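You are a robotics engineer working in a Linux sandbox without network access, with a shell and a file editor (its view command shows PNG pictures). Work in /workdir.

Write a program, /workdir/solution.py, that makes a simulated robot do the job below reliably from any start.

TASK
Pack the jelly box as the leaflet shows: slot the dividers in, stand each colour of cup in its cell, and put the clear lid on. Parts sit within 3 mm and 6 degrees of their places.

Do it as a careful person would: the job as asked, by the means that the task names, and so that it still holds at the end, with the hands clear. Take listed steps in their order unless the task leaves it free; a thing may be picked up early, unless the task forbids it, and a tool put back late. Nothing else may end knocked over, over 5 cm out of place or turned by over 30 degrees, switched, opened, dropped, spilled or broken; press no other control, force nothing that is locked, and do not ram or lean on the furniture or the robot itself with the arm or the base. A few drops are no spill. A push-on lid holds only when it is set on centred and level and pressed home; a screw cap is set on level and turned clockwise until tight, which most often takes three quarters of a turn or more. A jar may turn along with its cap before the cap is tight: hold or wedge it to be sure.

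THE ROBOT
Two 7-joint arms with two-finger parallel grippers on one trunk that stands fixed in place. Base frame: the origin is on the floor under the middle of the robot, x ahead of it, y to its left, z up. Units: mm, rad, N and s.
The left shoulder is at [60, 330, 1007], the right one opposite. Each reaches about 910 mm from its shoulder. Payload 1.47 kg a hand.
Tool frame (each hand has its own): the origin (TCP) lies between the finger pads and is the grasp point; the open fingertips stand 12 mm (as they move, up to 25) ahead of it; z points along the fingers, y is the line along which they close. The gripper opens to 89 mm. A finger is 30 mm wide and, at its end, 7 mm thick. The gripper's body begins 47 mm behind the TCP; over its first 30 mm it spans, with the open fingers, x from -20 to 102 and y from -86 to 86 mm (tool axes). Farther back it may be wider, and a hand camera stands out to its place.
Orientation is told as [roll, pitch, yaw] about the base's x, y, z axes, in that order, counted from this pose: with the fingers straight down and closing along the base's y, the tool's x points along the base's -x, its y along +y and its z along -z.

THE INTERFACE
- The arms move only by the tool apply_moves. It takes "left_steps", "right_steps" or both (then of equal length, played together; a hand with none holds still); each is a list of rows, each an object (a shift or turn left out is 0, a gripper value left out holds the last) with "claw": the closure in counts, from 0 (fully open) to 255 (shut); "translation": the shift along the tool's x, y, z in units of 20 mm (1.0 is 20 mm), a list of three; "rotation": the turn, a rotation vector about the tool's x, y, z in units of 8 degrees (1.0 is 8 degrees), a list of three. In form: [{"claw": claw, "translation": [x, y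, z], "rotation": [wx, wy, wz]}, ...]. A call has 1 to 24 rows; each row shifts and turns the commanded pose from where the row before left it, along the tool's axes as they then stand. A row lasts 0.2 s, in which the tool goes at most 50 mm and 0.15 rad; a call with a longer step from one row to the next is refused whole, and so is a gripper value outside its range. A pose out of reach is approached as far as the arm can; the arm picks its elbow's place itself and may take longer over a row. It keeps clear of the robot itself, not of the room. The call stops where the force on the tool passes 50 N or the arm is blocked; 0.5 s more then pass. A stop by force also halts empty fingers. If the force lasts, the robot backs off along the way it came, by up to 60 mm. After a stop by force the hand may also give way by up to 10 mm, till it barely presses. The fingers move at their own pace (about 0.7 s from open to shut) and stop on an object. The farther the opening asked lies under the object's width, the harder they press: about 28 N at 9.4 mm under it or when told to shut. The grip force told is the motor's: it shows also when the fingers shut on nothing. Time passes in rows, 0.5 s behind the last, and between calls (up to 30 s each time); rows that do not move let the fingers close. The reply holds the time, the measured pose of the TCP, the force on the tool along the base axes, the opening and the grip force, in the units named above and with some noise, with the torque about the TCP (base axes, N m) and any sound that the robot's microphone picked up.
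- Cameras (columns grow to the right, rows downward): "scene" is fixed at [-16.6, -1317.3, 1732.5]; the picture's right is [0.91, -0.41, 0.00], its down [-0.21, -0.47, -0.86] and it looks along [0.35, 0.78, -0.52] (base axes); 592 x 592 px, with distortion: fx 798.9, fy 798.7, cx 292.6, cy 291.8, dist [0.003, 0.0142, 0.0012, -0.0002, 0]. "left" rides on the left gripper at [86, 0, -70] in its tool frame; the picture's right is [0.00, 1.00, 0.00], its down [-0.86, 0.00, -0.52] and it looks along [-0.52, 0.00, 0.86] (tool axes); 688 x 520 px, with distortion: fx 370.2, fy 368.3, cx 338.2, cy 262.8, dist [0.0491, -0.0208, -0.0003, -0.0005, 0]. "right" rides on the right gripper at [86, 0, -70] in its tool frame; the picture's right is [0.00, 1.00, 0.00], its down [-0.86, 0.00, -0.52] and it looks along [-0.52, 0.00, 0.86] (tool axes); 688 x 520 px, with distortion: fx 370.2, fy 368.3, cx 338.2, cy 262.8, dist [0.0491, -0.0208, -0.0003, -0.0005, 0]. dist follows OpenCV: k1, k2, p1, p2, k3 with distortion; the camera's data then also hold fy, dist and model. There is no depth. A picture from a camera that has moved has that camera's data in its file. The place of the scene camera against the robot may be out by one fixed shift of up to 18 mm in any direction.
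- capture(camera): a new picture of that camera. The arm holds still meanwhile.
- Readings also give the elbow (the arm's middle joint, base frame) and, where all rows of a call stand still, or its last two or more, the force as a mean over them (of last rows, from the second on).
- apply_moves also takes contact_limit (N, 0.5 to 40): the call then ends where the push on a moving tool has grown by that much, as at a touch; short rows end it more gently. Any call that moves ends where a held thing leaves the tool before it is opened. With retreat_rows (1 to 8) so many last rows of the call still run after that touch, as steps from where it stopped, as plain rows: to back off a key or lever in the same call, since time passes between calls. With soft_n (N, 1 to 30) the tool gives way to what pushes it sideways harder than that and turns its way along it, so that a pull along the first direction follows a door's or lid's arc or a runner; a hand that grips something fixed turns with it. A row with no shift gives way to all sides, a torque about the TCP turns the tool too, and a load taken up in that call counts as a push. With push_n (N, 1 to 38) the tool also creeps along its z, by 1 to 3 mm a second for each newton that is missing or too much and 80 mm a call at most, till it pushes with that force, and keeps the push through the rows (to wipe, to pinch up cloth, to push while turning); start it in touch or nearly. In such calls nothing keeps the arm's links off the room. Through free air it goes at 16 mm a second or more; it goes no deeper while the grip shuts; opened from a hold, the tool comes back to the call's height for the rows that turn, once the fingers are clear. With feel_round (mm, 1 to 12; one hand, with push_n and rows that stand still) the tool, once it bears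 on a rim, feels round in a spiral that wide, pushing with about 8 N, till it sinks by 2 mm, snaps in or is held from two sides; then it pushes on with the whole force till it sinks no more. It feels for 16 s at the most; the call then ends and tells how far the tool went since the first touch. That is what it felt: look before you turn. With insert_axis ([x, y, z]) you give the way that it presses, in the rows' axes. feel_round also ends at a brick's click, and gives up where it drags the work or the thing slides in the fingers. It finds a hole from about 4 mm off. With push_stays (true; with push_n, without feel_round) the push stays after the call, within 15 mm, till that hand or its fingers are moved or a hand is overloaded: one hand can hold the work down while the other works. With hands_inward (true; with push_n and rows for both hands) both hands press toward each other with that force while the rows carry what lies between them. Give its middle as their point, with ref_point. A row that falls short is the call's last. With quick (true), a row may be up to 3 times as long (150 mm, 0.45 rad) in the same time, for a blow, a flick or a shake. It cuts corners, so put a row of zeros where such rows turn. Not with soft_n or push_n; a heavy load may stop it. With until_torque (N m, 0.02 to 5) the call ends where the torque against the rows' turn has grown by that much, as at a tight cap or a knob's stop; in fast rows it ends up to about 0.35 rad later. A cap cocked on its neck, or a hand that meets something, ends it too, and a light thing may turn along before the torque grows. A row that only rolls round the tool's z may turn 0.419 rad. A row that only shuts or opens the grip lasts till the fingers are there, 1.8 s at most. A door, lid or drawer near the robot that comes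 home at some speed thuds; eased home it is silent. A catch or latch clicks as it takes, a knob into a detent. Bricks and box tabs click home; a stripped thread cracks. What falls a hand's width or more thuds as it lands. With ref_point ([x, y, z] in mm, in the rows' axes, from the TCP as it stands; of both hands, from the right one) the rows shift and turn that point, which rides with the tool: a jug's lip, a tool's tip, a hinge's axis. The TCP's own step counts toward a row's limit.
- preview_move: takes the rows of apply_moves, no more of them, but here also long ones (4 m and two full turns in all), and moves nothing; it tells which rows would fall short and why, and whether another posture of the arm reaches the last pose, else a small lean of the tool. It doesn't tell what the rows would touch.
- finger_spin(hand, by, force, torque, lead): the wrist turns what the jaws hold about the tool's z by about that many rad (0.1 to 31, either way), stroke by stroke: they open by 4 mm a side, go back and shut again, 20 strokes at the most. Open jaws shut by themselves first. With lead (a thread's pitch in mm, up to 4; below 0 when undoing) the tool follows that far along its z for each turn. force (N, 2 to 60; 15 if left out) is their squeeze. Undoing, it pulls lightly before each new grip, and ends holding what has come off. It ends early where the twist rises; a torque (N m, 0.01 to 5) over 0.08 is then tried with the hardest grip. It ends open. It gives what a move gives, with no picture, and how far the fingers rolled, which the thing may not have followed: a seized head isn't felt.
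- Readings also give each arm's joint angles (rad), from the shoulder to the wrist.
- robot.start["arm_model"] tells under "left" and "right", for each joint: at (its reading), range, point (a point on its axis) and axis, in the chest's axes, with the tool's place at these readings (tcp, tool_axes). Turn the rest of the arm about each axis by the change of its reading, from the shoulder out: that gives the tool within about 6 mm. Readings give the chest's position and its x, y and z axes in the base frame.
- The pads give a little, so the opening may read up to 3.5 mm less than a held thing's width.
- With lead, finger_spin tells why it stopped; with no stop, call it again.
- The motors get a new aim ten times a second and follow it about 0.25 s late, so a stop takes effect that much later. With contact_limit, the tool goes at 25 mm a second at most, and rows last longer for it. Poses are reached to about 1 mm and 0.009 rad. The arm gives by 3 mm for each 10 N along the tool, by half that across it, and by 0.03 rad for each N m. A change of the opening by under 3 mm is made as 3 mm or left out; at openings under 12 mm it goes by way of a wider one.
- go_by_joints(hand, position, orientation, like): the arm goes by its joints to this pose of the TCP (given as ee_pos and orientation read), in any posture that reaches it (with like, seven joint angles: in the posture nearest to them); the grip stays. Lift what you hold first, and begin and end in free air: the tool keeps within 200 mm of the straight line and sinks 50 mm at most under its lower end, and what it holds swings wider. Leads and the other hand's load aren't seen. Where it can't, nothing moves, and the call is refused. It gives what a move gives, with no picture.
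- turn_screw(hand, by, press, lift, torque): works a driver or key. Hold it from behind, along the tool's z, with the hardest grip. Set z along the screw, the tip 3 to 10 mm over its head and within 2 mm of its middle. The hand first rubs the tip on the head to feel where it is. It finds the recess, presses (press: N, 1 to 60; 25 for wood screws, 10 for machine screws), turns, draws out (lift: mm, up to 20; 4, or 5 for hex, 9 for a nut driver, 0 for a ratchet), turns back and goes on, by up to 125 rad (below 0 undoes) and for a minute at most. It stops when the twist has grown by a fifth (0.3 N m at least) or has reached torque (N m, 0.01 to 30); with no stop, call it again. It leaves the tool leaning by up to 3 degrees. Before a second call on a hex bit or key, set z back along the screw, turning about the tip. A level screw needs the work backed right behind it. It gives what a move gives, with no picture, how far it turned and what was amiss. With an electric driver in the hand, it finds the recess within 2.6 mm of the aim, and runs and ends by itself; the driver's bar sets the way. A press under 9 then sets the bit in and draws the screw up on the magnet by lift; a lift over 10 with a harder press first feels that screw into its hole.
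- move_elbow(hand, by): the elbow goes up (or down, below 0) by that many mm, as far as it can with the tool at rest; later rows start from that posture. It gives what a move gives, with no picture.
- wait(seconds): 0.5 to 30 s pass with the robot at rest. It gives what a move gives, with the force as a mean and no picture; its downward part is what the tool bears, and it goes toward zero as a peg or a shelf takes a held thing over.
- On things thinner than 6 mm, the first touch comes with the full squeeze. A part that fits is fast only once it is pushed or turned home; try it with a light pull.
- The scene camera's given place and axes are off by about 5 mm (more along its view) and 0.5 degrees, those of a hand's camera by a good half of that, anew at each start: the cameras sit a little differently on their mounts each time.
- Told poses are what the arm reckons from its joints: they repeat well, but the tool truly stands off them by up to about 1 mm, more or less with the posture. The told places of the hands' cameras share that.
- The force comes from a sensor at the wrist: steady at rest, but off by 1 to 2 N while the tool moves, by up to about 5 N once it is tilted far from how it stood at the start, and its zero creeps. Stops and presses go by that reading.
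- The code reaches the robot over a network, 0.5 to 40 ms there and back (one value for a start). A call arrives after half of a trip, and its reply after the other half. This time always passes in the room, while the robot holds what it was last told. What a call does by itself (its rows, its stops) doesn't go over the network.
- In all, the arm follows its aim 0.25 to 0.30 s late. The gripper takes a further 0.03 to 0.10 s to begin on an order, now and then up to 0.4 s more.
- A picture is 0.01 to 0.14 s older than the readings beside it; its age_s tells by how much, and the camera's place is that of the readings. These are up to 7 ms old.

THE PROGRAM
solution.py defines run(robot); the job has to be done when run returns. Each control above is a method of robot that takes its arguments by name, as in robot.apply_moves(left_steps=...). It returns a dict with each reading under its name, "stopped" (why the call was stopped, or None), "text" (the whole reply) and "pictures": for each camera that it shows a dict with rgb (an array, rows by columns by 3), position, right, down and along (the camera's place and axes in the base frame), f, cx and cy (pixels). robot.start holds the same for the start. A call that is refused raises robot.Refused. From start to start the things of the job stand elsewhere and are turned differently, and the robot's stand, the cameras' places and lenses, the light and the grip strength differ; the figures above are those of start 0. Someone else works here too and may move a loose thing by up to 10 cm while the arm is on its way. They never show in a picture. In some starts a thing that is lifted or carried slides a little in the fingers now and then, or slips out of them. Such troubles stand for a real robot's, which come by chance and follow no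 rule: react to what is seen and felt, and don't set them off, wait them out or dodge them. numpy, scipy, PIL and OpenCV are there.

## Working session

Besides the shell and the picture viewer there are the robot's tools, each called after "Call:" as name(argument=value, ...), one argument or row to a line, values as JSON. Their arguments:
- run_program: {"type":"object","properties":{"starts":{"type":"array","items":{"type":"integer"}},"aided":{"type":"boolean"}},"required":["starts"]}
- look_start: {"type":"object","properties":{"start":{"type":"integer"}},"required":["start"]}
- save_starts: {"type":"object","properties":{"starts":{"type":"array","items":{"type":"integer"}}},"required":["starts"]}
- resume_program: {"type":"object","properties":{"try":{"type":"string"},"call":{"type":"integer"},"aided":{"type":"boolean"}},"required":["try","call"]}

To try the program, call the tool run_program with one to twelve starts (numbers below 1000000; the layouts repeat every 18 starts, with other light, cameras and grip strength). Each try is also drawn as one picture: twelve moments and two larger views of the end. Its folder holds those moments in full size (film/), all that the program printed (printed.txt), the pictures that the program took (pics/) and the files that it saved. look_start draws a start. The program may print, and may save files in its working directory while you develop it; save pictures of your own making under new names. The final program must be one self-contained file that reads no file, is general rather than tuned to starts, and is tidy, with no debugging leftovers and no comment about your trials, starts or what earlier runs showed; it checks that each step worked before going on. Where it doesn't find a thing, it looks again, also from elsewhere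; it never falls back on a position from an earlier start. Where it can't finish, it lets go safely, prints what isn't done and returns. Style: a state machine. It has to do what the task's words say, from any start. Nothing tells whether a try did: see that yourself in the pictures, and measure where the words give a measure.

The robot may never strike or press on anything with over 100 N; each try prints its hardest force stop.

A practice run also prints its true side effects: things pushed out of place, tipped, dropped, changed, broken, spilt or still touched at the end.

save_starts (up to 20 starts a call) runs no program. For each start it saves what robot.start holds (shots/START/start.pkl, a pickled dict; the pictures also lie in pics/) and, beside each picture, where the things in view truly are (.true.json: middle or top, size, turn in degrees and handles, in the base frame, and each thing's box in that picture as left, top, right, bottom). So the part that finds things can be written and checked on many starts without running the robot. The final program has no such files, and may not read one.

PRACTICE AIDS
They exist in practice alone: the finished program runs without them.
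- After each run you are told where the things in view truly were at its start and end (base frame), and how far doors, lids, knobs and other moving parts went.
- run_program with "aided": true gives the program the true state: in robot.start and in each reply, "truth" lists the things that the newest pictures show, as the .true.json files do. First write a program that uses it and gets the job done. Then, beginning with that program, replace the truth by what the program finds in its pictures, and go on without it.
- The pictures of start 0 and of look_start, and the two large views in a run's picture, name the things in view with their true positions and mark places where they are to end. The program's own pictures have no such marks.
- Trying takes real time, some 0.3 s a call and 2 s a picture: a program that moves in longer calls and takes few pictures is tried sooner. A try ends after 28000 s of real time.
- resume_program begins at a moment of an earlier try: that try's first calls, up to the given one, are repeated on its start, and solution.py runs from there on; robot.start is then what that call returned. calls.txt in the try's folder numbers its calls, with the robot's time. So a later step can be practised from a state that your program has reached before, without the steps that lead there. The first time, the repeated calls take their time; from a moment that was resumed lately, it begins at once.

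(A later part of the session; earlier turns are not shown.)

```bash
cd /workdir && cat dev/p6_find.py dev/p7_arm.py
```

```text
# ---------------------------------------------------------------- finding the things in a set of pictures

WORK_AREA = np.array([[200.0, -700.0], [1000.0, 700.0]])


class TopView:
    """Pictures laid over each other on one level: what lies on that level comes out sharp."""

    def __init__(self, pictures, level, area=WORK_AREA, step=3.0):
        self.corner, self.step = area[0], step
        xs, ys = [np.arange(low, high, step) for low, high in area.T]
        self.points = np.stack(np.meshgrid(xs, ys, [level], indexing="ij"), -1)[:, :, 0]
        self.layers = []
        for picture in pictures:
            pixels = picture.project(self.points.reshape(-1, 3))
            shown = picture.shows(pixels)
            self.layers.append((shown, picture.colours(pixels[shown])))

    def mean(self, measure, unseen=0.0):
        total, count = np.zeros((2, self.points[..., 0].size), np.float32)
        for shown, colours in self.layers:
            total[shown] += measure(colours)
            count[shown] += 1
        return np.where(count > 0, total / np.maximum(count, 1), unseen).reshape(self.points.shape[:2])

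    def like(self, name):
        return self.mean(lambda colours: likeness(colours, name))

    def peaks(self, image, least):
        """Where an image has its peaks, highest first."""
        peaks = (image == ndimage.maximum_filter(image, int(27 / self.step))) & (image > least)
        return self.points[peaks][np.argsort(-image[peaks])]

    def discs(self, radius):
        """How sharply the colour changes all round a circle about each point, from 0 to 1."""
        image = np.dstack([self.mean(lambda colours: np.log(colours[:, k] + 12)) for k in range(3)])
        changes = []
        for way in ROUND[::3]:
            inner, outer, beyond = [ndimage.shift(image, way * (radius + by) / self.step, order=1) for by in (-2.5, 2.5, 7.5)]
            changes.append(np.linalg.norm(inner - outer, axis=2) - np.linalg.norm(outer - beyond, axis=2))
        return np.tanh(np.array(changes) / 0.2).mean(0)

    def matches(self, image, strokes):
        """Where a pattern fits, best first: (score, x, y, yaw). strokes: (weight, points in the pattern's frame)."""
        half = int(max(np.linalg.norm(points, axis=1).max() for _, points in strokes) / self.step) + 1
        best, yaws = np.full(image.shape, -np.inf), np.zeros(image.shape)
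        for yaw in np.linspace(0, np.pi, min(2 * half, 150), endpoint=False):
            kernel = np.zeros((2 * half + 1, 2 * half + 1), np.float32)
            for weight, points in strokes:
                cells = np.round(carry(flat(0, 0, 0, yaw), points)[:, :2] / self.step).astype(int) + half
                np.add.at(kernel, tuple(cells.T), weight / len(points))
            score = cv2.filter2D(image.astype(np.float32), -1, kernel, borderType=cv2.BORDER_CONSTANT)
            yaws[score > best] = yaw
            best = np.maximum(best, score)
        peaks = best == ndimage.maximum_filter(best, int(30 / self.step))
        found = np.c_[best[peaks], self.points[peaks][:, :2], yaws[peaks]]
        return found[np.argsort(-found[:, 0])]


def dashes(*spans):
    """Points along stretches of the x axis, and their mirror images."""
    xs = np.concatenate([np.arange(low, high + 0.1) for low, high in spans])
    return np.outer(np.r_[xs, -xs], [1, 0, 0])


def loop(x, y):
    """Points round a rectangle with these half sizes."""
    corners = np.array([[x, y, 0], [-x, y, 0], [-x, -y, 0], [x, -y, 0], [x, y, 0]], float)
    return np.vstack([np.linspace(a, b, int(np.linalg.norm(a - b) / 2) + 1) for a, b in zip(corners, corners[1:])])


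def find_box(pictures, level, area=WORK_AREA, hiding=()):
    """The box's walls: a dark, cool loop between warm colours. Gives the fit."""
    view = TopView(pictures, level + 22, area)
    walls = view.mean(lambda colours: ramp(blueness(colours), -0.15, 0) * ramp(colours.min(-1), 180, 140), 0.5)
    _, x, y, yaw = view.matches(walls, [(1, loop(103, 52)), (-0.6, loop(123, 72)), (-0.6, loop(83, 32))])[0]
    box = Box(flat(x, y, level, yaw))
    return fit_outline(pictures, box, box.pose, (10, 10, 0, 0, 0, 4), (14, 8, 5, 3), hiding)


def calibrate(pictures, box, level_slack):
    """Corrects a camera's mount and colour cast from pictures of the box from all sides. Gives the box's pose."""
    camera, around = pictures[0].camera, box.pose[:2, 3] + [[-160], [160]]
    starts = [find_box([picture], box.pose[2, 3], around).pose for picture in pictures]
    starts = [start @ flat(0, 0, 0, np.pi * (start[:3, 0] @ box.pose[:3, 0] < 0)) for start in starts]
    mount = camera.mount
    fit = fit_outline(pictures, box, box.pose, (15, 15, level_slack, 0, 0, 3), (12, 12, 8, 4, 3),
                      mount_slack=(4, 4, 4, 1, 1, 1), starts=starts)
    say('cal', fit.pose[:3, 3], (fit.hits / fit.seen.clip(1)).round(2), fit.state[6:9])  # DEV
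    if fit.share < 0.7 or np.any(fit.hits < 0.4 * fit.seen):
        camera.mount = mount
        raise Setback("the pictures of the box don't agree")
    beside = [picture.project(carry(fit.pose, loop(135, 85))) for picture in pictures]
    colours = np.vstack([picture.colours(pixels[picture.shows(pixels)]) for picture, pixels in zip(pictures, beside)])
    camera.gains = camera.gains * (BOARD_TINT / np.median(colours / colours[:, 1:2].clip(1), axis=0)).astype(np.float32)
    return fit.pose


def find_board(pictures, level):
    view = TopView(pictures, level)
    _, x, y, yaw = view.matches(view.like("brown"), [(1, loop(*Board.half - 12)), (-1, loop(*Board.half + 12))])[0]
    board = Board(flat(x, y, level - Board.height, yaw))
    return Board(fit_outline(pictures, board, board.pose, (10, 10, 0, 0, 0, 2), (12, 8, 4)).pose)


def find_holder(pictures, board, box):
    """A block of warmer wood than the board."""
    view = TopView(pictures, board.top() + Holder.height)
    warmth = view.mean(lambda colours: np.clip(colours[:, 0] - colours[:, 2], 0, 130))
    warmth[box.holds(view.points) | (board.inset(view.points) < -60)] = 0
    _, x, y, yaw = view.matches(warmth, [(1, loop(108, 46)), (0.5, loop(70, 20)), (-1, loop(116, 54))])[0]
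    return Holder(flat(x, y, board.top(), yaw))


def find_lid(pictures, level):
    """The cross of its red ribbons; it stands on the board, or askew on other things."""
    fits = []
    for foot, slack in ((level, (6, 6, 4, 2, 2, 3)), (level + 25, (6, 6, 10, 12, 8, 3))):
        view = TopView(pictures, foot + Lid.height)
        _, x, y, yaw = view.matches(view.like("red"), [(1, loop(104, 2)), (-1, loop(104, 18)),
                                                       (0.6, loop(2, 53)), (-0.6, loop(18, 53))])[0]
        lid = Lid(flat(x, y, foot, yaw))
        fits.append(fit_outline(pictures, lid, lid.pose, slack, (16, 12, 8, 5, 3) if fits else (8, 5, 3)))
    fit = max(fits, key=lambda fit: fit.share)
    return [Lid(fit.pose)] if fit.share > 0.35 else []


def find_dividers(pictures, board, holder, known, wanted):
    """First those that stand in the holder: thin white lines, the long one broken by its notches. Then the others."""
    foot = board.top() + 5
    view = TopView(pictures, foot + Divider.height, holder.pose[:2, 3] + [[-150], [150]], 1.5)
    lines = ramp(cv2.morphologyEx(view.mean(whiteness), cv2.MORPH_TOPHAT, np.ones((7, 7))), 0.05, 0.3)
    lines[~holder.holds(view.points)] = 0
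    patterns = {"long divider": [(1, dashes((5, 46), (55, 99))), (-0.9, dashes((104, 108)))],
                "short divider": [(1, dashes((0, 48))), (-0.6, dashes((53, 60)))]}
    dividers, missing = [], [name for name in wanted if name in patterns]
    while missing:
        found = []
        for name in sorted(set(missing)):
            flanks = [(-0.3, patterns[name][0][1] + [0, side, 0]) for side in (-6, 6)]
            for score, x, y, yaw in view.matches(lines, patterns[name] + flanks)[:2]:
                divider = Divider(flat(x, y, foot, yaw), name)
                fit = fit_outline(pictures, divider, divider.pose, (4, 2, 2, 0, 0, 2), (4, 3))
                found.append((score * fit.share, Divider(fit.pose, name)))
        score, divider = max(found, key=lambda pair: pair[0])
        say(divider.name[:3], [round(float(s), 2) for s, d in found])  # DEV
        if score < 0.7:
            break
        dividers.append(divider)
        missing.remove(divider.name)
        lines[divider.distance(view.points - UP) < 3] = 0
    for name in missing:
        dividers += find_fallen_divider(pictures, board, known + dividers, name)
    return dividers


def pale_space(pictures, points, known):
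    """How pale each point is in the pictures that show it clear of the known things."""
    blocks = [(middle, half + 1) for thing in known for middle, half in placed(thing.pose, thing.blocks)]
    sums = 0.0
    for picture in pictures:
        clear = 1.0 - (picture.fingers | picture.mask(blocks))
        image = np.float32(np.dstack([pallor(picture.smooth * picture.camera.gains) * clear, clear]))
        sums = sums + cv2.remap(image, np.float32(picture.project(points)).reshape(len(points), -1, 2), None, cv2.INTER_LINEAR)
    return (sums[..., 0] / (sums[..., 1] + 0.5)).reshape(points.shape[:-1])


def find_fallen_divider(pictures, board, known, name):
    """A divider in any pose: random poses are bred till one is pale all over and has nothing pale round it."""
    step, corner, chance = 3.0, board.pose @ frame(-np.r_[board.half + 30, 6]), np.random.default_rng(0)
    cells = np.moveaxis(np.indices((*((board.half + 30) * 2 / step).astype(int), 30)), 0, -1)
    space = pale_space(pictures, carry(corner, cells * step), known)
    seeds = step * cells[(space > 0.6) & (board.inset(carry(corner, cells * step)) > 10)]
    if not len(seeds):
        return []
    end = Divider.LENGTHS[name] / 2
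    along = np.linspace(3 - end, end - 3, 12)
    parts = [(1, along, [0], [-12, -4, 4, 12]), (-0.4, along, [0], [-19, 19]), (-0.4, along, [-6, 6], [-12, 12]),
             (-0.4, [-end - 4, end + 4], [0], [-10, 0, 10])]
    parts = [(weight, np.stack(np.meshgrid(*spans), -1).reshape(-1, 3)) for weight, *spans in parts]
    points = np.vstack([part for _, part in parts])
    weights = np.concatenate([np.full(len(part), weight / len(part)) for weight, part in parts])
    poses = np.c_[chance.choice(seeds, 8000), chance.uniform(0, np.pi, (8000, 3))]
    poses[:, 4] = chance.normal(0, 0.15, 8000)
    for spread in np.geomspace(8, 0.5, 16):
        spots = Rotation.from_euler("xyz", poses[:, 3:]).as_matrix() @ points.T + poses[:, :3, None]
        scores = ndimage.map_coordinates(space, spots.transpose(1, 0, 2) / step, order=1, mode="nearest") @ weights
        best = poses[np.argsort(-scores)[:80]]
        jolts = chance.normal(0, spread, (1500, 6)) * (chance.random((1500, 6)) < 0.5) / [1, 1, 1, 12, end, end]
        poses = np.vstack([best, chance.choice(best, 1500) + jolts])
    divider = Divider(corner @ frame(best[0, :3], Rotation.from_euler("xyz", best[0, 3:]).as_matrix()) @ frame(-UP * 15), name)
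    divider.fallen = True
    if divider.pose[2, 2] < 0:
        divider.pose = divider.pose @ divider.OVERTURN
    fit = fit_outline(pictures, divider, divider.pose, (3, 3, 3, 8, 2, 2), (5, 4, 3))
    divider.raw = divider.pose; divider.score = scores.max(), fit.share; say('fallen', name, scores.max(), fit.share)  # DEV
    divider.pose = fit.pose
    return [divider] if scores.max() > 0.3 else []


def find_cups(pictures, board, box, seated):
    """Makes up two cups of each colour with those already seated: first those whose labels plainly face up."""
    cups = [thing for thing in seated if isinstance(thing, Cup)]

    def missing(colour):
        return sum(cup.colour == colour for cup in cups) < 2

    def unclaimed(point):
        return board.inset(point) > -150 and all(np.linalg.norm((point - cup.middle())[:2]) > 20 for cup in cups)

    def admit(found, least):
        say([(c.colour[:3], round(np.degrees(c.tilt())), round(float(s), 2)) for s, c in sorted(found, key=lambda p: -p[0])[:10] if s > 0.3])  # DEV
        for score, cup in sorted(found, key=lambda pair: -pair[0]):
            if score > least and missing(cup.colour) and unclaimed(cup.middle()):
                cups.append(cup)

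    tops, sides = [TopView(pictures, board.top() + height) for height in (Cup.height, 14)]
    admit([labelled_cup(pictures, spot, board, box) for spot in filter(unclaimed, tops.peaks(tops.discs(Cup.label), 0.77))], 0.5)
    for colour in filter(missing, COLOURS):
        patches = ndimage.gaussian_filter(np.maximum(tops.like(colour), sides.like(colour)), 3)
        spots = list(filter(unclaimed, sides.peaks(patches, 0.12)))[:8]
        admit([cup_at(pictures, colour, spot, board, box) for spot in spots], 0.6)
    return [cup for cup in cups if cup not in seated]


def showing(pictures, spot):
    return [picture for picture in pictures if picture.shows(picture.project(spot[None]))[0]]


def ground_at(spot, board, box):
    """The height on which a thing would lie at a spot."""
    return board.top() + FLOOR * box.holds(spot) if board.inset(spot) > 0 else board.pose[2, 3]


def best_cup(pictures, colour, poses, reach):
    """How well a cup near one of the poses explains the pictures, and that cup."""
    found = []
    for pose in poses:
        pose, score = best_shift(pictures, Cup(pose, colour), pose, grid(reach, 3.0), 2.5)
        cup = Cup(pose, colour)
        filling = cup.fillings(pictures)[colour]
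        found.append((score * (ramp(filling, 0.02, 0.12) if cup.tilt() < 0.3 else ramp(filling, 0.1, 0.4)), cup))
    return max(found, key=lambda pair: pair[0])


def labelled_cup(pictures, spot, board, box):
    pictures, pose = showing(pictures, spot), flat(*spot[:2], ground_at(spot, board, box))
    fillings = Cup(pose, COLOURS[0]).fillings(pictures)
    return best_cup(pictures, max(fillings, key=fillings.get), [pose], 3)


def cup_at(pictures, colour, spot, board, box):
    x, y, level = *spot[:2], ground_at(spot, board, box)
    levels = (level, level + Divider.height) if box.holds(spot) else (level,)
    poses = [flat(x, y, level), frame((x, y, level + Cup.height), turn([np.pi, 0, 0]))]
    poses += [Cup.lying(x, y, level, heading) for level in levels for heading in np.radians(np.arange(0, 360, 22.5))]
    return best_cup(showing(pictures, spot), colour, poses, 15)


# ---------------------------------------------------------------- driving an arm

class Arm:
    def __init__(self, robot, side):
        start = robot.start
        self.robot, self.side = robot, side
        self.linkage = Linkage(start["arm_model"][side], frame(start["chest position"], np.array(start["chest axes"]).T))
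        self.outward = np.sign(self.linkage.shoulder[1])
        self.parking = frame((300, 520 * self.outward, 1080), pointing(np.radians(75) * self.outward))
        self.grip, self.load, self.load_pose = None, None, None
        self.parked, self.asked = False, 0.0
        self._read(start)
        self.camera = Camera(inverse(self.pose) @ Picture.told_pose(start["pictures"][side]))

    def _read(self, reply):
        def own(name):
            return np.array(reply[f"{self.side}_{name}"], float)

        self.pose = frame(own("ee_pos"), Rotation.from_euler("xyz", own("orientation")).as_matrix() @ TOOL_DOWN)
        self.joints, self.wrench = own("joint angles"), np.r_[own("ft_force"), 1000 * own("wrist_torque")]
        self.opening, self.squeeze = float(own("opening")), float(own("finger_force"))
        self.stopped = reply.get("stopped")
        self.reply = reply; trace('read', self)  # DEV
        if self.load is not None and not self.holds():
            raise Setback(f"the {self.load.name} has slipped out of the fingers")

    def _rows(self, rows, **limits):
        self._read(self.robot.apply_moves(**{self.side + "_steps": rows}, **limits))

    def glide(self, goal, pace=20.0, **limits):
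        """Goes straight to a pose, pace mm a row. Tells whether it got through without a stop."""
        way, spin = goal[:3, 3] - self.pose[:3, 3], turn_vector(self.pose[:3, :3].T @ goal[:3, :3])
        count = int(max(np.linalg.norm(way) / pace, np.linalg.norm(spin) / 0.08)) + 1
        rows = [{"translation": (way @ self.pose[:3, :3] @ turn(spin * k / count) / count / 20).tolist(),
                 "rotation": (np.degrees(spin) / count / 8).tolist()} for k in range(count)]
        for first in range(0, count, 24):
            self._rows(rows[first:first + 24], **limits)
            if self.stopped:
                return False
        return True

    def weigh(self):
        """The force (N) and the torque (N mm) on the tool at rest."""
        self._rows([{}] * 3)
        return self.wrench

    def lower(self, goal, force, free):
        """Goes down toward a pose. Gives what the tool bears more than in free air where it is held up, or else None.

        A long thing that catches at its far end swings in the fingers under little force, so the torque counts too."""
        def burden():
            return max(self.wrench[2] - free[2], np.hypot(*(self.wrench - free)[3:5]) / 130) / force

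        while not self.glide(goal, 2.0 if force < 8 else 3.0, contact_limit=force) or burden() > 0.6:
            for _ in range(4):
                self.rise(-0.7)
                self.weigh()
                if burden() > 0.6:
                    return self.wrench - free
            if self.pose[2, 3] < goal[2, 3] + 1:
                break
        return None

    def rise(self, height, pace=15.0):
        return self.glide(shifted(self.pose, UP * height), pace)

    def swing(self, joints):
        """Goes to a posture by the joints."""
        pose = self.linkage.forward(joints)[0][0]
        self.parked = False
        self._read(self.robot.go_by_joints(
            hand=self.side, position=pose[:3, 3].tolist(), like=joints.tolist(),
            orientation=Rotation.from_matrix(pose[:3, :3] @ TOOL_DOWN).as_euler("xyz").tolist()))
        if self.stopped:
            raise Setback(f"the {self.side} arm was stopped: {self.stopped}")

    def set_opening(self, width):
        self.asked = width
        self._rows([{"claw": int(np.clip(round((88.9 - width) / 0.35), 0, 255))}])

    def look(self):
        self._rows([{}])
        data = self.robot.capture(camera=self.side)
        trace('look', self, data)  # DEV
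        return Picture(data["pictures"][self.side], self.camera, self.pose, self.opening)

    def holds(self):
        """Whether something of the grip's width keeps the fingers from shutting as far as they were asked to."""
        return max(self.asked + 1.3, self.grip.width - 6) < self.opening < self.grip.width + 4 and self.asked < self.grip.width

    def carried(self):
        """The held thing, at the place where it is now."""
        self.load.pose = self.pose @ self.load_pose
        return self.load


# ---------------------------------------------------------------- room to move

HAND_BODY = [block((-30, 30), (-50, 50), (-100, -55)), block((-39, 39), (-50, 50), (-180, -100)),
             block((-60, -38), (-30, 30), (-128, -85)), block((70, 107), (-22, 22), (-108, -58)),
             block((35, 75), (-22, 22), (-135, -95)), block((-45, 45), (-45, 45), (-250, -180))]
AMPLE = 15.0


def hand_skin(opening):
    """Points on the hand, and the room that each must keep."""
    fingers = finger_blocks(opening)
    parts = [(block_skin(fingers[0::3], 7.6), 1.5), (block_skin(fingers[1::3], 11.5), 1.5),
             (block_skin(fingers[2::3], 20), 5.0), (block_skin(HAND_BODY, 25), 9.0)]
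    return np.vstack([points for points, _ in parts]), np.concatenate([np.full(len(points), room) for points, room in parts])


class Clutter:
    """Distances from whatever the depth maps show, other than the things of the job."""

    STEP = 4.0

    def __init__(self, points, level, known):
        """known: which points lie over ground where all things are known by their shapes."""
        points[known & (points[:, 2] < level + 110), 2] = level
        points = points[points[:, 2] > level - 40]
        self.corner = np.r_[WORK_AREA[0], level - 12]
        shape = np.r_[(WORK_AREA[1] + [100, 0] - WORK_AREA[0]) / self.STEP, 110].astype(int)
        cells = np.round((points[:, :2] - self.corner[:2]) / self.STEP).astype(int)
        inside = np.all((cells >= 0) & (cells < shape[:2]), axis=1)
        heights = np.full(shape[:2], -np.inf)
        np.maximum.at(heights, tuple(cells[inside].T), points[inside, 2])
        away, nearest = ndimage.distance_transform_edt(np.isinf(heights), return_indices=True)
        self.heights = ndimage.median_filter(np.where(away * self.STEP < 80, heights[tuple(nearest)], level), 3)
        tops = np.where(self.heights > level + 11, self.heights - 4, -np.inf)
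        free = self.corner[2] + self.STEP * np.arange(shape[2]) > tops[..., None]
        self.field = self.STEP * (ndimage.distance_transform_edt(free) - ndimage.distance_transform_edt(~free) + ~free)
        self.field = self.field.astype(np.float32)

    def distance(self, points):
        return ndimage.map_coordinates(self.field, ((points - self.corner) / self.STEP).T, order=1, mode="nearest")


class Room:
    """What is known of the table. Till it has been seen, all below `floor` counts as taken.

    The depth maps make the clutter look fatter than it is; where a thing is hemmed in, `leeway` mm are taken off."""

    def __init__(self, arms, floor):
        self.floor, self.clutter, self.leeway = floor, None, 0
        self.board, self.holder, self.box, self.things = None, None, None, []
        self.arms = arms

    def solids(self):
        return [thing for thing in (self.board, self.holder, self.box, *self.things) if thing is not None]

    def map_clutter(self, points):
        known = self.box.holds(points) if self.board is None else self.board.inset(points) > -5
        for thing in (self.box, *self.things):
            near = thing.near(points, 14)
            known[near] |= thing.distance(points[near]) < 14
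        self.clutter = Clutter(points, self.box.pose[2, 3], known)

    def covers(self, *ignored):
        return [cover for thing in self.solids() if thing is not self.board and thing not in ignored for cover in thing.covers()]

    def distance(self, points, ignored=()):
        """From each point to the nearest obstacle; exact up to 80 mm."""
        spots = points.reshape(-1, 3)
        nearest = spots[:, 2] - self.floor
        if self.clutter is not None:
            nearest = np.minimum(nearest, self.clutter.distance(spots) + self.leeway)
        low = np.flatnonzero(spots[:, 2] < self.floor + 180)
        for thing in self.solids():
            if thing not in ignored:
                near = low[thing.near(spots[low], 80)]
                nearest[near] = np.minimum(nearest[near], thing.distance(spots[near]))
        return nearest.reshape(points.shape[:-1])

    def hand_room(self, arm, poses, opening, ignored=(), load=None):
        """For each tool pose, the room to spare round the hand and round the points of its load."""
        points, keep = hand_skin(opening)
        if load is not None:
            points, keep = np.vstack([points, load]), np.r_[keep, np.full(len(load), 3.0)]
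        points = np.einsum("nij,kj->nki", poses[:, :3, :3], points) + poses[:, None, :3, 3]
        spare = (self.distance(points, ignored) - keep).min(1)
        for each in self.arms:
            spare = np.minimum(spare, post_distance(points - each.linkage.shoulder, 130, -1000, 120).min(1))
            if each is not arm:
                spare = np.minimum(spare, post_distance(points - each.parking[:3, 3], 140, -50, 500).min(1))
        return np.minimum(spare, AMPLE)

    def arm_room(self, arm, joints):
        """The same for the forearm in each posture."""
        links = arm.linkage.forward(joints)[1][:, 3:]
        points = np.concatenate([links[:, :-1] + share * np.diff(links, axis=1) for share in (0.25, 0.5, 0.75, 1)], 1)
        return np.minimum(self.distance(points, (self.board,)).min(1) - 65, AMPLE)
```

```bash
cd /workdir && cat dev/p8_plan.py; sed -n 1,200p dev/p9_job.py
```

```text
# ---------------------------------------------------------------- choosing grips, viewpoints and routes

HOVER = 65.0


def rate(room, arm, poses, opening, hover=0.0, ignored=()):
    """The cost of working at each tool pose (inf where the arm can't), and the postures `hover` mm above them."""
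    poses = np.array(poses).reshape(-1, 4, 4)
    cost, joints = np.full(len(poses), np.inf), np.zeros((len(poses), 7))
    fit = np.flatnonzero((poses[:, 2, 2] < -0.3) & (np.linalg.norm(poses[:, :3, 3] - arm.linkage.shoulder, axis=1) < 950))
    spare = room.hand_room(arm, poses[fit], opening, ignored) if len(fit) else np.zeros(0)
    fit, spare = fit[spare > 0], spare[spare > 0]
    if len(fit):
        low, reached = arm.linkage.solve(poses[fit])
        raised = poses[fit].copy()
        raised[:, 2, 3] += hover
        joints[fit], reached_above = arm.linkage.solve(raised, low)
        spare = np.minimum(spare, room.arm_room(arm, low))
        strain = 25 * ramp(np.minimum(low[:, 3], joints[fit, 3]), 1.0, 0.55) + 10 * np.abs(low[:, 2])
        travel = np.abs(joints[fit] - arm.joints).max(1)
        cost[fit] = np.where(reached & reached_above & (spare > 0), strain + travel + 25 / (spare.clip(0) + 1), np.inf)
    return cost, joints


def route(room, arm, goal):
    """Postures that lead to the posture `goal` clear of the room, as low as may be."""
    load = None if arm.load is None else carry(arm.load_pose, arm.load.skin())
    ends = np.array([arm.joints, goal])
    end_poses = arm.linkage.forward(ends)[0]

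    def spare(joints):
        poses = arm.linkage.forward(joints)[0]
        return np.minimum(room.hand_room(arm, poses, arm.opening, (arm.load,), load), room.arm_room(arm, joints)).min()

    needed = min(spare(ends) - 1, 10)
    for lift in (None, 0, 30, 70, 120, 200, 280):
        stops = ends
        if lift is not None:
            above = end_poses.copy()
            inward = arm.linkage.shoulder[:2] - above[:, :2, 3]
            above[:, 2, 3] = above[:, 2, 3].max() + lift
            above[:, :2, 3] += inward * np.clip(1 - 450 / np.linalg.norm(inward, axis=1, keepdims=True), 0, 1) * lift / 280
            middle, reached = arm.linkage.solve(above, ends)
            if not reached.all():
                continue
            stops = np.array([ends[0], *middle, ends[1]])
        legs = [(a, b) for a, b in zip(stops, stops[1:]) if np.abs(b - a).max() > 0.003]
        if all(spare(np.linspace(a, b, int(np.abs(b - a).max() / 0.06) + 3)) >= needed for a, b in legs):
            stride = np.array([0.7, 0.7, 0.7, 0.7, 1.2, 1.2, 2.0])
            return [stop for a, b in legs for stop in np.linspace(a, b, int((np.abs(b - a) / stride).max()) + 2)[1:]]
    raise Setback(f"no clear way for the {arm.side} arm")


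def travel(room, arm, goal):
    for joints in route(room, arm, goal):
        arm.swing(joints)


def viewpoint(room, arm, target, spot=(24, 0, 120), yaw=None, period=2 * np.pi, ignored=()):
    """A posture in which the target is in plain view at `spot` of the tool's frame, if possible with this yaw."""
    radial = target - arm.linkage.shoulder
    sideways = np.array([radial[1], -radial[0], 0]) / np.hypot(radial[0], radial[1])
    yaws = np.radians(np.arange(0, 360, 15)) + (yaw or 0.0)
    best = (np.inf, None)
    for back, tilt in ((0, 0), (0, 12), (50, 0), (0, 24), (50, 24), (0, 36), (0, -15), (50, 36), (120, 24), (120, 45)):
        extra = abs(tilt) * 0.7 + back * 0.3
        if extra > best[0]:
            continue
        poses = np.array([frame(target, turn(sideways * np.radians(tilt)) @ pointing(each)) @ frame(-(spot + UP * back))
                          for each in yaws])
        cost, joints = rate(room, arm, poses, arm.opening)
        eyes = (poses @ arm.camera.mount)[:, :3, 3]
        sight = target + (eyes - target)[:, None] * np.linspace(0.25, 1, 16)[:, None]
        cost[room.distance(sight, ignored).min(1) < 12] = np.inf
        cost += extra + (0 if yaw is None else np.degrees(np.abs(wrap(yaws - yaw, period))))
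        if cost.min() < best[0]:
            best = (cost.min(), joints[cost.argmin()])
    return best[1]


class Move:
    """One carry: the arm takes the thing with this grip and sets it down at one of the goals."""

    def __init__(self, cost, arm, thing, grip, goals):
        self.cost, self.arm, self.thing, self.grip, self.goals = cost, arm, thing, grip, goals


def tool_poses(thing, pose, grip_pose):
    """The ways to hold a thing at a pose with a grip: one for each spin in which the thing looks the same."""
    return np.array([pose @ flat(0, 0, 0, spin) @ grip_pose for spin in thing.spins(pose)])


def best_pose(room, arm, thing, goals, grip_pose, opening, ignored=()):
    """Cost, goal, tool pose and the posture above it for the easiest of the goals, which are (cost, pose)."""
    options = [(goal, pose) for goal in goals for pose in tool_poses(thing, goal[1], grip_pose)]
    cost, joints = rate(room, arm, [pose for _, pose in options], opening, HOVER, ignored)
    cost += [goal[0] + 20 * abs(pose[2, 1]) for goal, pose in options]
    return (cost.min(), *options[cost.argmin()], joints[cost.argmin()])


def plan_move(room, arms, thing, goals):
    """The easiest way to carry a thing to one of the goals, or None."""
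    best = None
    for grip in sorted(thing.grips(), key=lambda grip: grip.cost) if goals else ():
        for arm in arms:
            cost = grip.cost + 6 * arm.parked
            for poses, opening, ignored in (([(0, thing.pose)], grip.wide, ()), (goals, grip.loose, (thing,))):
                if cost < (best.cost if best else np.inf):
                    cost += best_pose(room, arm, thing, poses, grip.pose, opening, ignored)[0]
            if cost < (best.cost if best else np.inf):
                best = Move(cost, arm, thing, grip, goals)
    return best


def free_spots(room, arms, thing, footprint):
    """Places on the board that have room for a footprint (points round the place), well spread: (cost, x, y)."""
    board = room.board
    points = carry(board.pose, grid(board.half[0], 10.0, [board.height + 10]))
    points = points[board.inset(points[:, None] + footprint).min(1) > 0]
    obstacles = [solid for solid in (*room.solids(), room.clutter) if solid is not board and solid is not thing]
    spare = np.min([[solid.distance(points + step) for solid in obstacles] for step in footprint], axis=(0, 1))
    packer = min(arms, key=lambda arm: np.linalg.norm(arm.linkage.shoulder - room.box.pose[:3, 3]))
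    reach = np.linalg.norm(points[:, :2] - packer.linkage.shoulder[:2], axis=1)
    cost = np.where(spare > 10, 0.3 * (45 - spare).clip(0) + 0.3 * (reach - 620).clip(0)
                    + 0.02 * np.linalg.norm(points - thing.middle(), axis=1), np.inf)
    spots = []
    while np.isfinite(cost).any() and len(spots) < 14:
        point = points[cost.argmin()]
        spots.append((cost.min(), point[0], point[1]))
        cost[np.linalg.norm(points - point, axis=1) < 50] = np.inf
    return spots


def resting_places(room, arms, thing, stage):
    """Goals on the board: upright at first; a cup that can't be stood up at once is laid down handily."""
    level, goals = room.board.top(), []
    if isinstance(thing, Lid) and stage == 0:
        for yaw in yaw_of(room.board.pose) + np.array([0, np.pi / 2]):
            footprint = carry(flat(0, 0, 0, yaw), grid(1, 1 / 3) * [108, 57, 0])
            goals += [(cost, flat(x, y, level, yaw)) for cost, x, y in free_spots(room, arms, thing, footprint)]
    if isinstance(thing, Cup):
        for cost, x, y in free_spots(room, arms, thing, ROUND[::6] * (24, 36)[stage]):
            poses = [Cup.lying(x, y, level, heading) for heading in np.radians(np.arange(0, 360, 30))]
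            goals += [(cost, pose) for pose in (poses if stage else [flat(x, y, level)])]
    return goals


# ---------------------------------------------------------------- the job

STEPS = ((0,), (1, 2, 3), (4, 5, 6, 7), (8, 9, 10, 11), (12,))
MOUTH = 37.0
# yaw from the direction of the reach, and where the box's middle is to lie in the tool's frame
CALIBRATION_VIEWS = ((40, (30, 0, 250)), (40, (0, 70, 170)), (40, (0, -70, 170)), (130, (0, 0, 165)),
                     (220, (0, 0, 165)), (310, (0, 0, 165)), (310, (0, 0, 130)))


def tool_yaw(pose):
    return np.arctan2(-pose[0, 1], pose[1, 1])


class Job:
    """The state machine: each state is a method that returns the next state, or None at the end."""

    def __init__(self, robot):
        self.robot = robot
        self.arms = [Arm(robot, "right"), Arm(robot, "left")]
        self.room = Room(self.arms, min(arm.pose[2, 3] for arm in self.arms) - 40)
        self.pairs, self.surveys, self.calibrated = [], 0, False
        self.seated, self.contents_checked = {}, False
        self.move, self.place, self.origin, self.views, self.target = None, None, None, [], None
        self.nudge, self.hand_side, self.tries, self.carries, self.complaints = np.zeros(3), 1, 0, 0, []

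    def run(self):
        state = self.survey
        while state is not None:
            try:
                trace('state', self, state)  # DEV
                state = state()
            except (Setback, self.robot.Refused) as setback:
                print("setback:", setback)
                say('SETBACK', setback)  # DEV
                self.complaints.append(str(setback))
                hopeless = len(self.complaints) > 12 or self.complaints[-4:] == [str(setback)] * 4
                state = self.give_up if hopeless else self.recover

    # ---- helpers

    def park(self, arm):
        if not arm.parked:
            travel(self.room, arm, arm.linkage.solve(arm.parking)[0][0])
            arm.parked = True

    def take_over(self, arm):
        """Makes room for an arm by parking the other."""
        for other in self.arms:
            if other is not arm:
                self.park(other)
        self.arm = arm

    def look_at(self, target, **wishes):
        joints = viewpoint(self.room, self.arm, target, **wishes)
        if joints is None:
            raise Setback(f"the {self.arm.side} hand finds no place to look from")
        travel(self.room, self.arm, joints)
        return self.arm.look()

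    def look_twice(self, thing, yaw, height=120):
        """Pictures of a thing from two sides, the first one across the yaw."""
        wishes = dict(spot=(24, 0, height), period=np.pi, ignored=(thing,))
        first = self.look_at(thing.middle(), yaw=yaw + np.pi / 2, **wishes)
        return [first, self.look_at(thing.middle(), yaw=tool_yaw(first.tool) + np.pi / 2, **wishes)]

    def put_box(self, pose):
        """Notes the box's pose; what is seated in it goes along."""
        box = self.room.box
        if pose[:3, 0] @ box.pose[:3, 0] < 0:
            pose = pose @ flat(0, 0, 0, np.pi)
        for thing in self.seated.values():
            thing.pose = pose @ inverse(box.pose) @ thing.pose
        box.pose = pose

    def loose(self):
        return [thing for thing in self.room.things if thing not in self.seated.values()]

    def goal_of(self, index):
        return self.room.box.pose @ self.room.box.places()[index][1]

    def goals(self):
        return self.move.goals if self.place is None else [(0, self.goal_of(self.place))]

    def is_seated(self, thing, index, within):
        off = inverse(self.goal_of(index)) @ thing.pose
        shift = carry(off, UP * thing.height / 2) - UP * thing.height / 2
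        turned = 0 if isinstance(thing, Cup) else abs(wrap(yaw_of(off), np.pi))
        say('seat', thing.name, shift.round(1), np.degrees([turned, thing.tilt()]).round(1))  # DEV
        return np.hypot(*shift[:2]) < within and shift[2] < 3 and max(turned, thing.tilt()) < np.radians(4)

    # ---- states: getting to know the table

    def survey(self):
        """Each hand takes pairs of pictures over its half of the table; a repeat looks from other places."""
        self.pairs, (dx, dy, dz) = [], ((0, 0, 0), (50, 70, 0), (-20, -70, 40))[self.surveys % 3]
        self.surveys += 1
        for arm in sorted(self.arms, key=lambda arm: arm is not self.arm):
            self.take_over(arm)
            arm.set_opening(0)
            inner, outer = (-20, -270) if arm.outward < 0 else (180, 450)
            for x, y, lean in ((370, inner, 0), (560, inner, 0), (510, inner, -25),
                               (510, outer, -25), (560, outer, 0), (370, outer, 0)):
                yaws = np.radians([0, 20, -20, 40, -40])
                poses = [frame((x + dx, y + dy - 25, 1120 + dz), pointing(yaw, np.radians(lean))) for yaw in yaws]
                cost, joints = rate(self.room, arm, poses, arm.opening)
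                if np.isfinite(cost).any():
                    travel(self.room, arm, joints[np.argmin(cost + 30 * np.abs(yaws))])
                    first = arm.look()
                    arm.glide(arm.pose @ frame((0, 50, 0)), 30)
                    self.pairs.append((first, arm.look()))
        return self.recognise if self.calibrated else self.find_table

    def survey_points(self):
        return agreed_points([DepthMap(*pair) for pair in self.pairs])

    def find_table(self):
        points = self.survey_points()
        level = table_level(points) + Board.height / 2
        fit = find_box(sum(self.pairs, ()), level)
        say('table', level, fit.pose[:3, 3], fit.share)  # DEV
        if fit.share < 0.15:
            raise Setback("the box is not to be seen")
        self.room.box = Box(fit.pose)
        self.room.floor = level - Board.height
        self.room.map_clutter(points)
        return self.calibrate_cameras

    def calibrate_cameras(self):
        """Each hand looks at the box from all sides; the nearer one also feels how high its floor lies."""
        box = self.room.box
        nearer, farther = sorted(self.arms, key=lambda arm: np.linalg.norm(arm.linkage.shoulder - box.pose[:3, 3]))
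        for arm in (nearer, farther):
            self.take_over(arm)
            reach = box.pose[:3, 3] - arm.linkage.shoulder
            pictures = [self.look_at(box.pose[:3, 3], spot=spot, yaw=np.arctan2(reach[1], reach[0]) + np.radians(yaw))
                        for yaw, spot in CALIBRATION_VIEWS]
            if arm is nearer:
                box.pose = calibrate(pictures, box, 10)
                box.pose[2, 3] = self.feel_floor() - FLOOR
            box.pose = calibrate(pictures, box, 0)
        self.room.floor, self.calibrated = box.pose[2, 3] - Board.height, True
        return self.recognise

    def feel_floor(self):
        """The height at which the shut fingers touch the box's floor."""
        arm, start = self.arm, carry(self.room.box.pose, UP * (FLOOR + 14))
        leans, yaws = np.radians(np.meshgrid([0, 12, -12, 24, -24], np.arange(0, 360, 15))).reshape(2, -1)
        poses = [frame(start, pointing(yaw, lean)) @ frame(-UP * tip_reach(0)) for yaw, lean in zip(yaws, leans)]
        cost, joints = rate(self.room, arm, poses, 0, HOVER)
        best = np.argmin(cost + 100 * np.abs(leans))
        if np.isinf(cost[best]):
            raise Setback("the box is out of reach")
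        travel(self.room, arm, joints[best])
        touched = arm.glide(poses[best], 4, contact_limit=3) and not arm.glide(shifted(poses[best], -UP * 22), 1, contact_limit=2)
        height = carry(arm.pose, hand_skin(0)[0])[:, 2].min() + 0.3 * max(arm.wrench[2], 0)
        say('touch', touched, height, arm.wrench[:3])  # DEV
        arm.rise(HOVER + 14)
        if not touched:
            raise Setback("the box's floor is not where it seemed to be")
        return height

    def recognise(self):
        room, pictures, seated = self.room, sum(self.pairs, ()), list(self.seated.values())
        level = room.box.pose[2, 3]
        fits = [fit_outline(pictures, room.box, pose, (4, 4, 0, 0, 0, 2), (10, 6, 4, 3))
                for pose in (room.box.pose, find_box(pictures, level).pose)]
        fit = max(fits, key=lambda fit: fit.share)
        say('box', [round(f.share, 2) for f in fits])  # DEV
        if fit.share < 0.25:
            raise Setback("the box is not to be seen")
        self.put_box(fit.pose)
        room.board = find_board(pictures, level)
        room.holder = find_holder(pictures, room.board, room.box)
        wanted = [name for index, (name, _) in enumerate(Box.places()) if index not in self.seated]
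        room.things = seated + find_lid(pictures, level)
        room.things += find_dividers(pictures, room.board, room.holder, room.things, wanted)
        room.things += find_cups(pictures, room.board, room.box, seated)
        room.map_clutter(self.survey_points())
        trace('world', self)  # DEV
        return self.choose

    # ---- states: one carry

    def choose(self):
        """Picks the next carry. Strays in or on the box come first."""
        room, places = self.room, self.room.box.places()
        step = next((step for step in STEPS if any(index not in self.seated for index in step)), None)
        if step is None:
            return self.finish
        wanted = [index for index in step if index not in self.seated]
        strays = [thing for thing in self.loose() if room.box.holds(carry(thing.pose, thing.skin())).any()]
        if step == STEPS[-1] and not self.contents_checked:
            if not strays:
                return self.check_contents
            wanted = []
        self.carries += 1
        if self.carries > 26:
```

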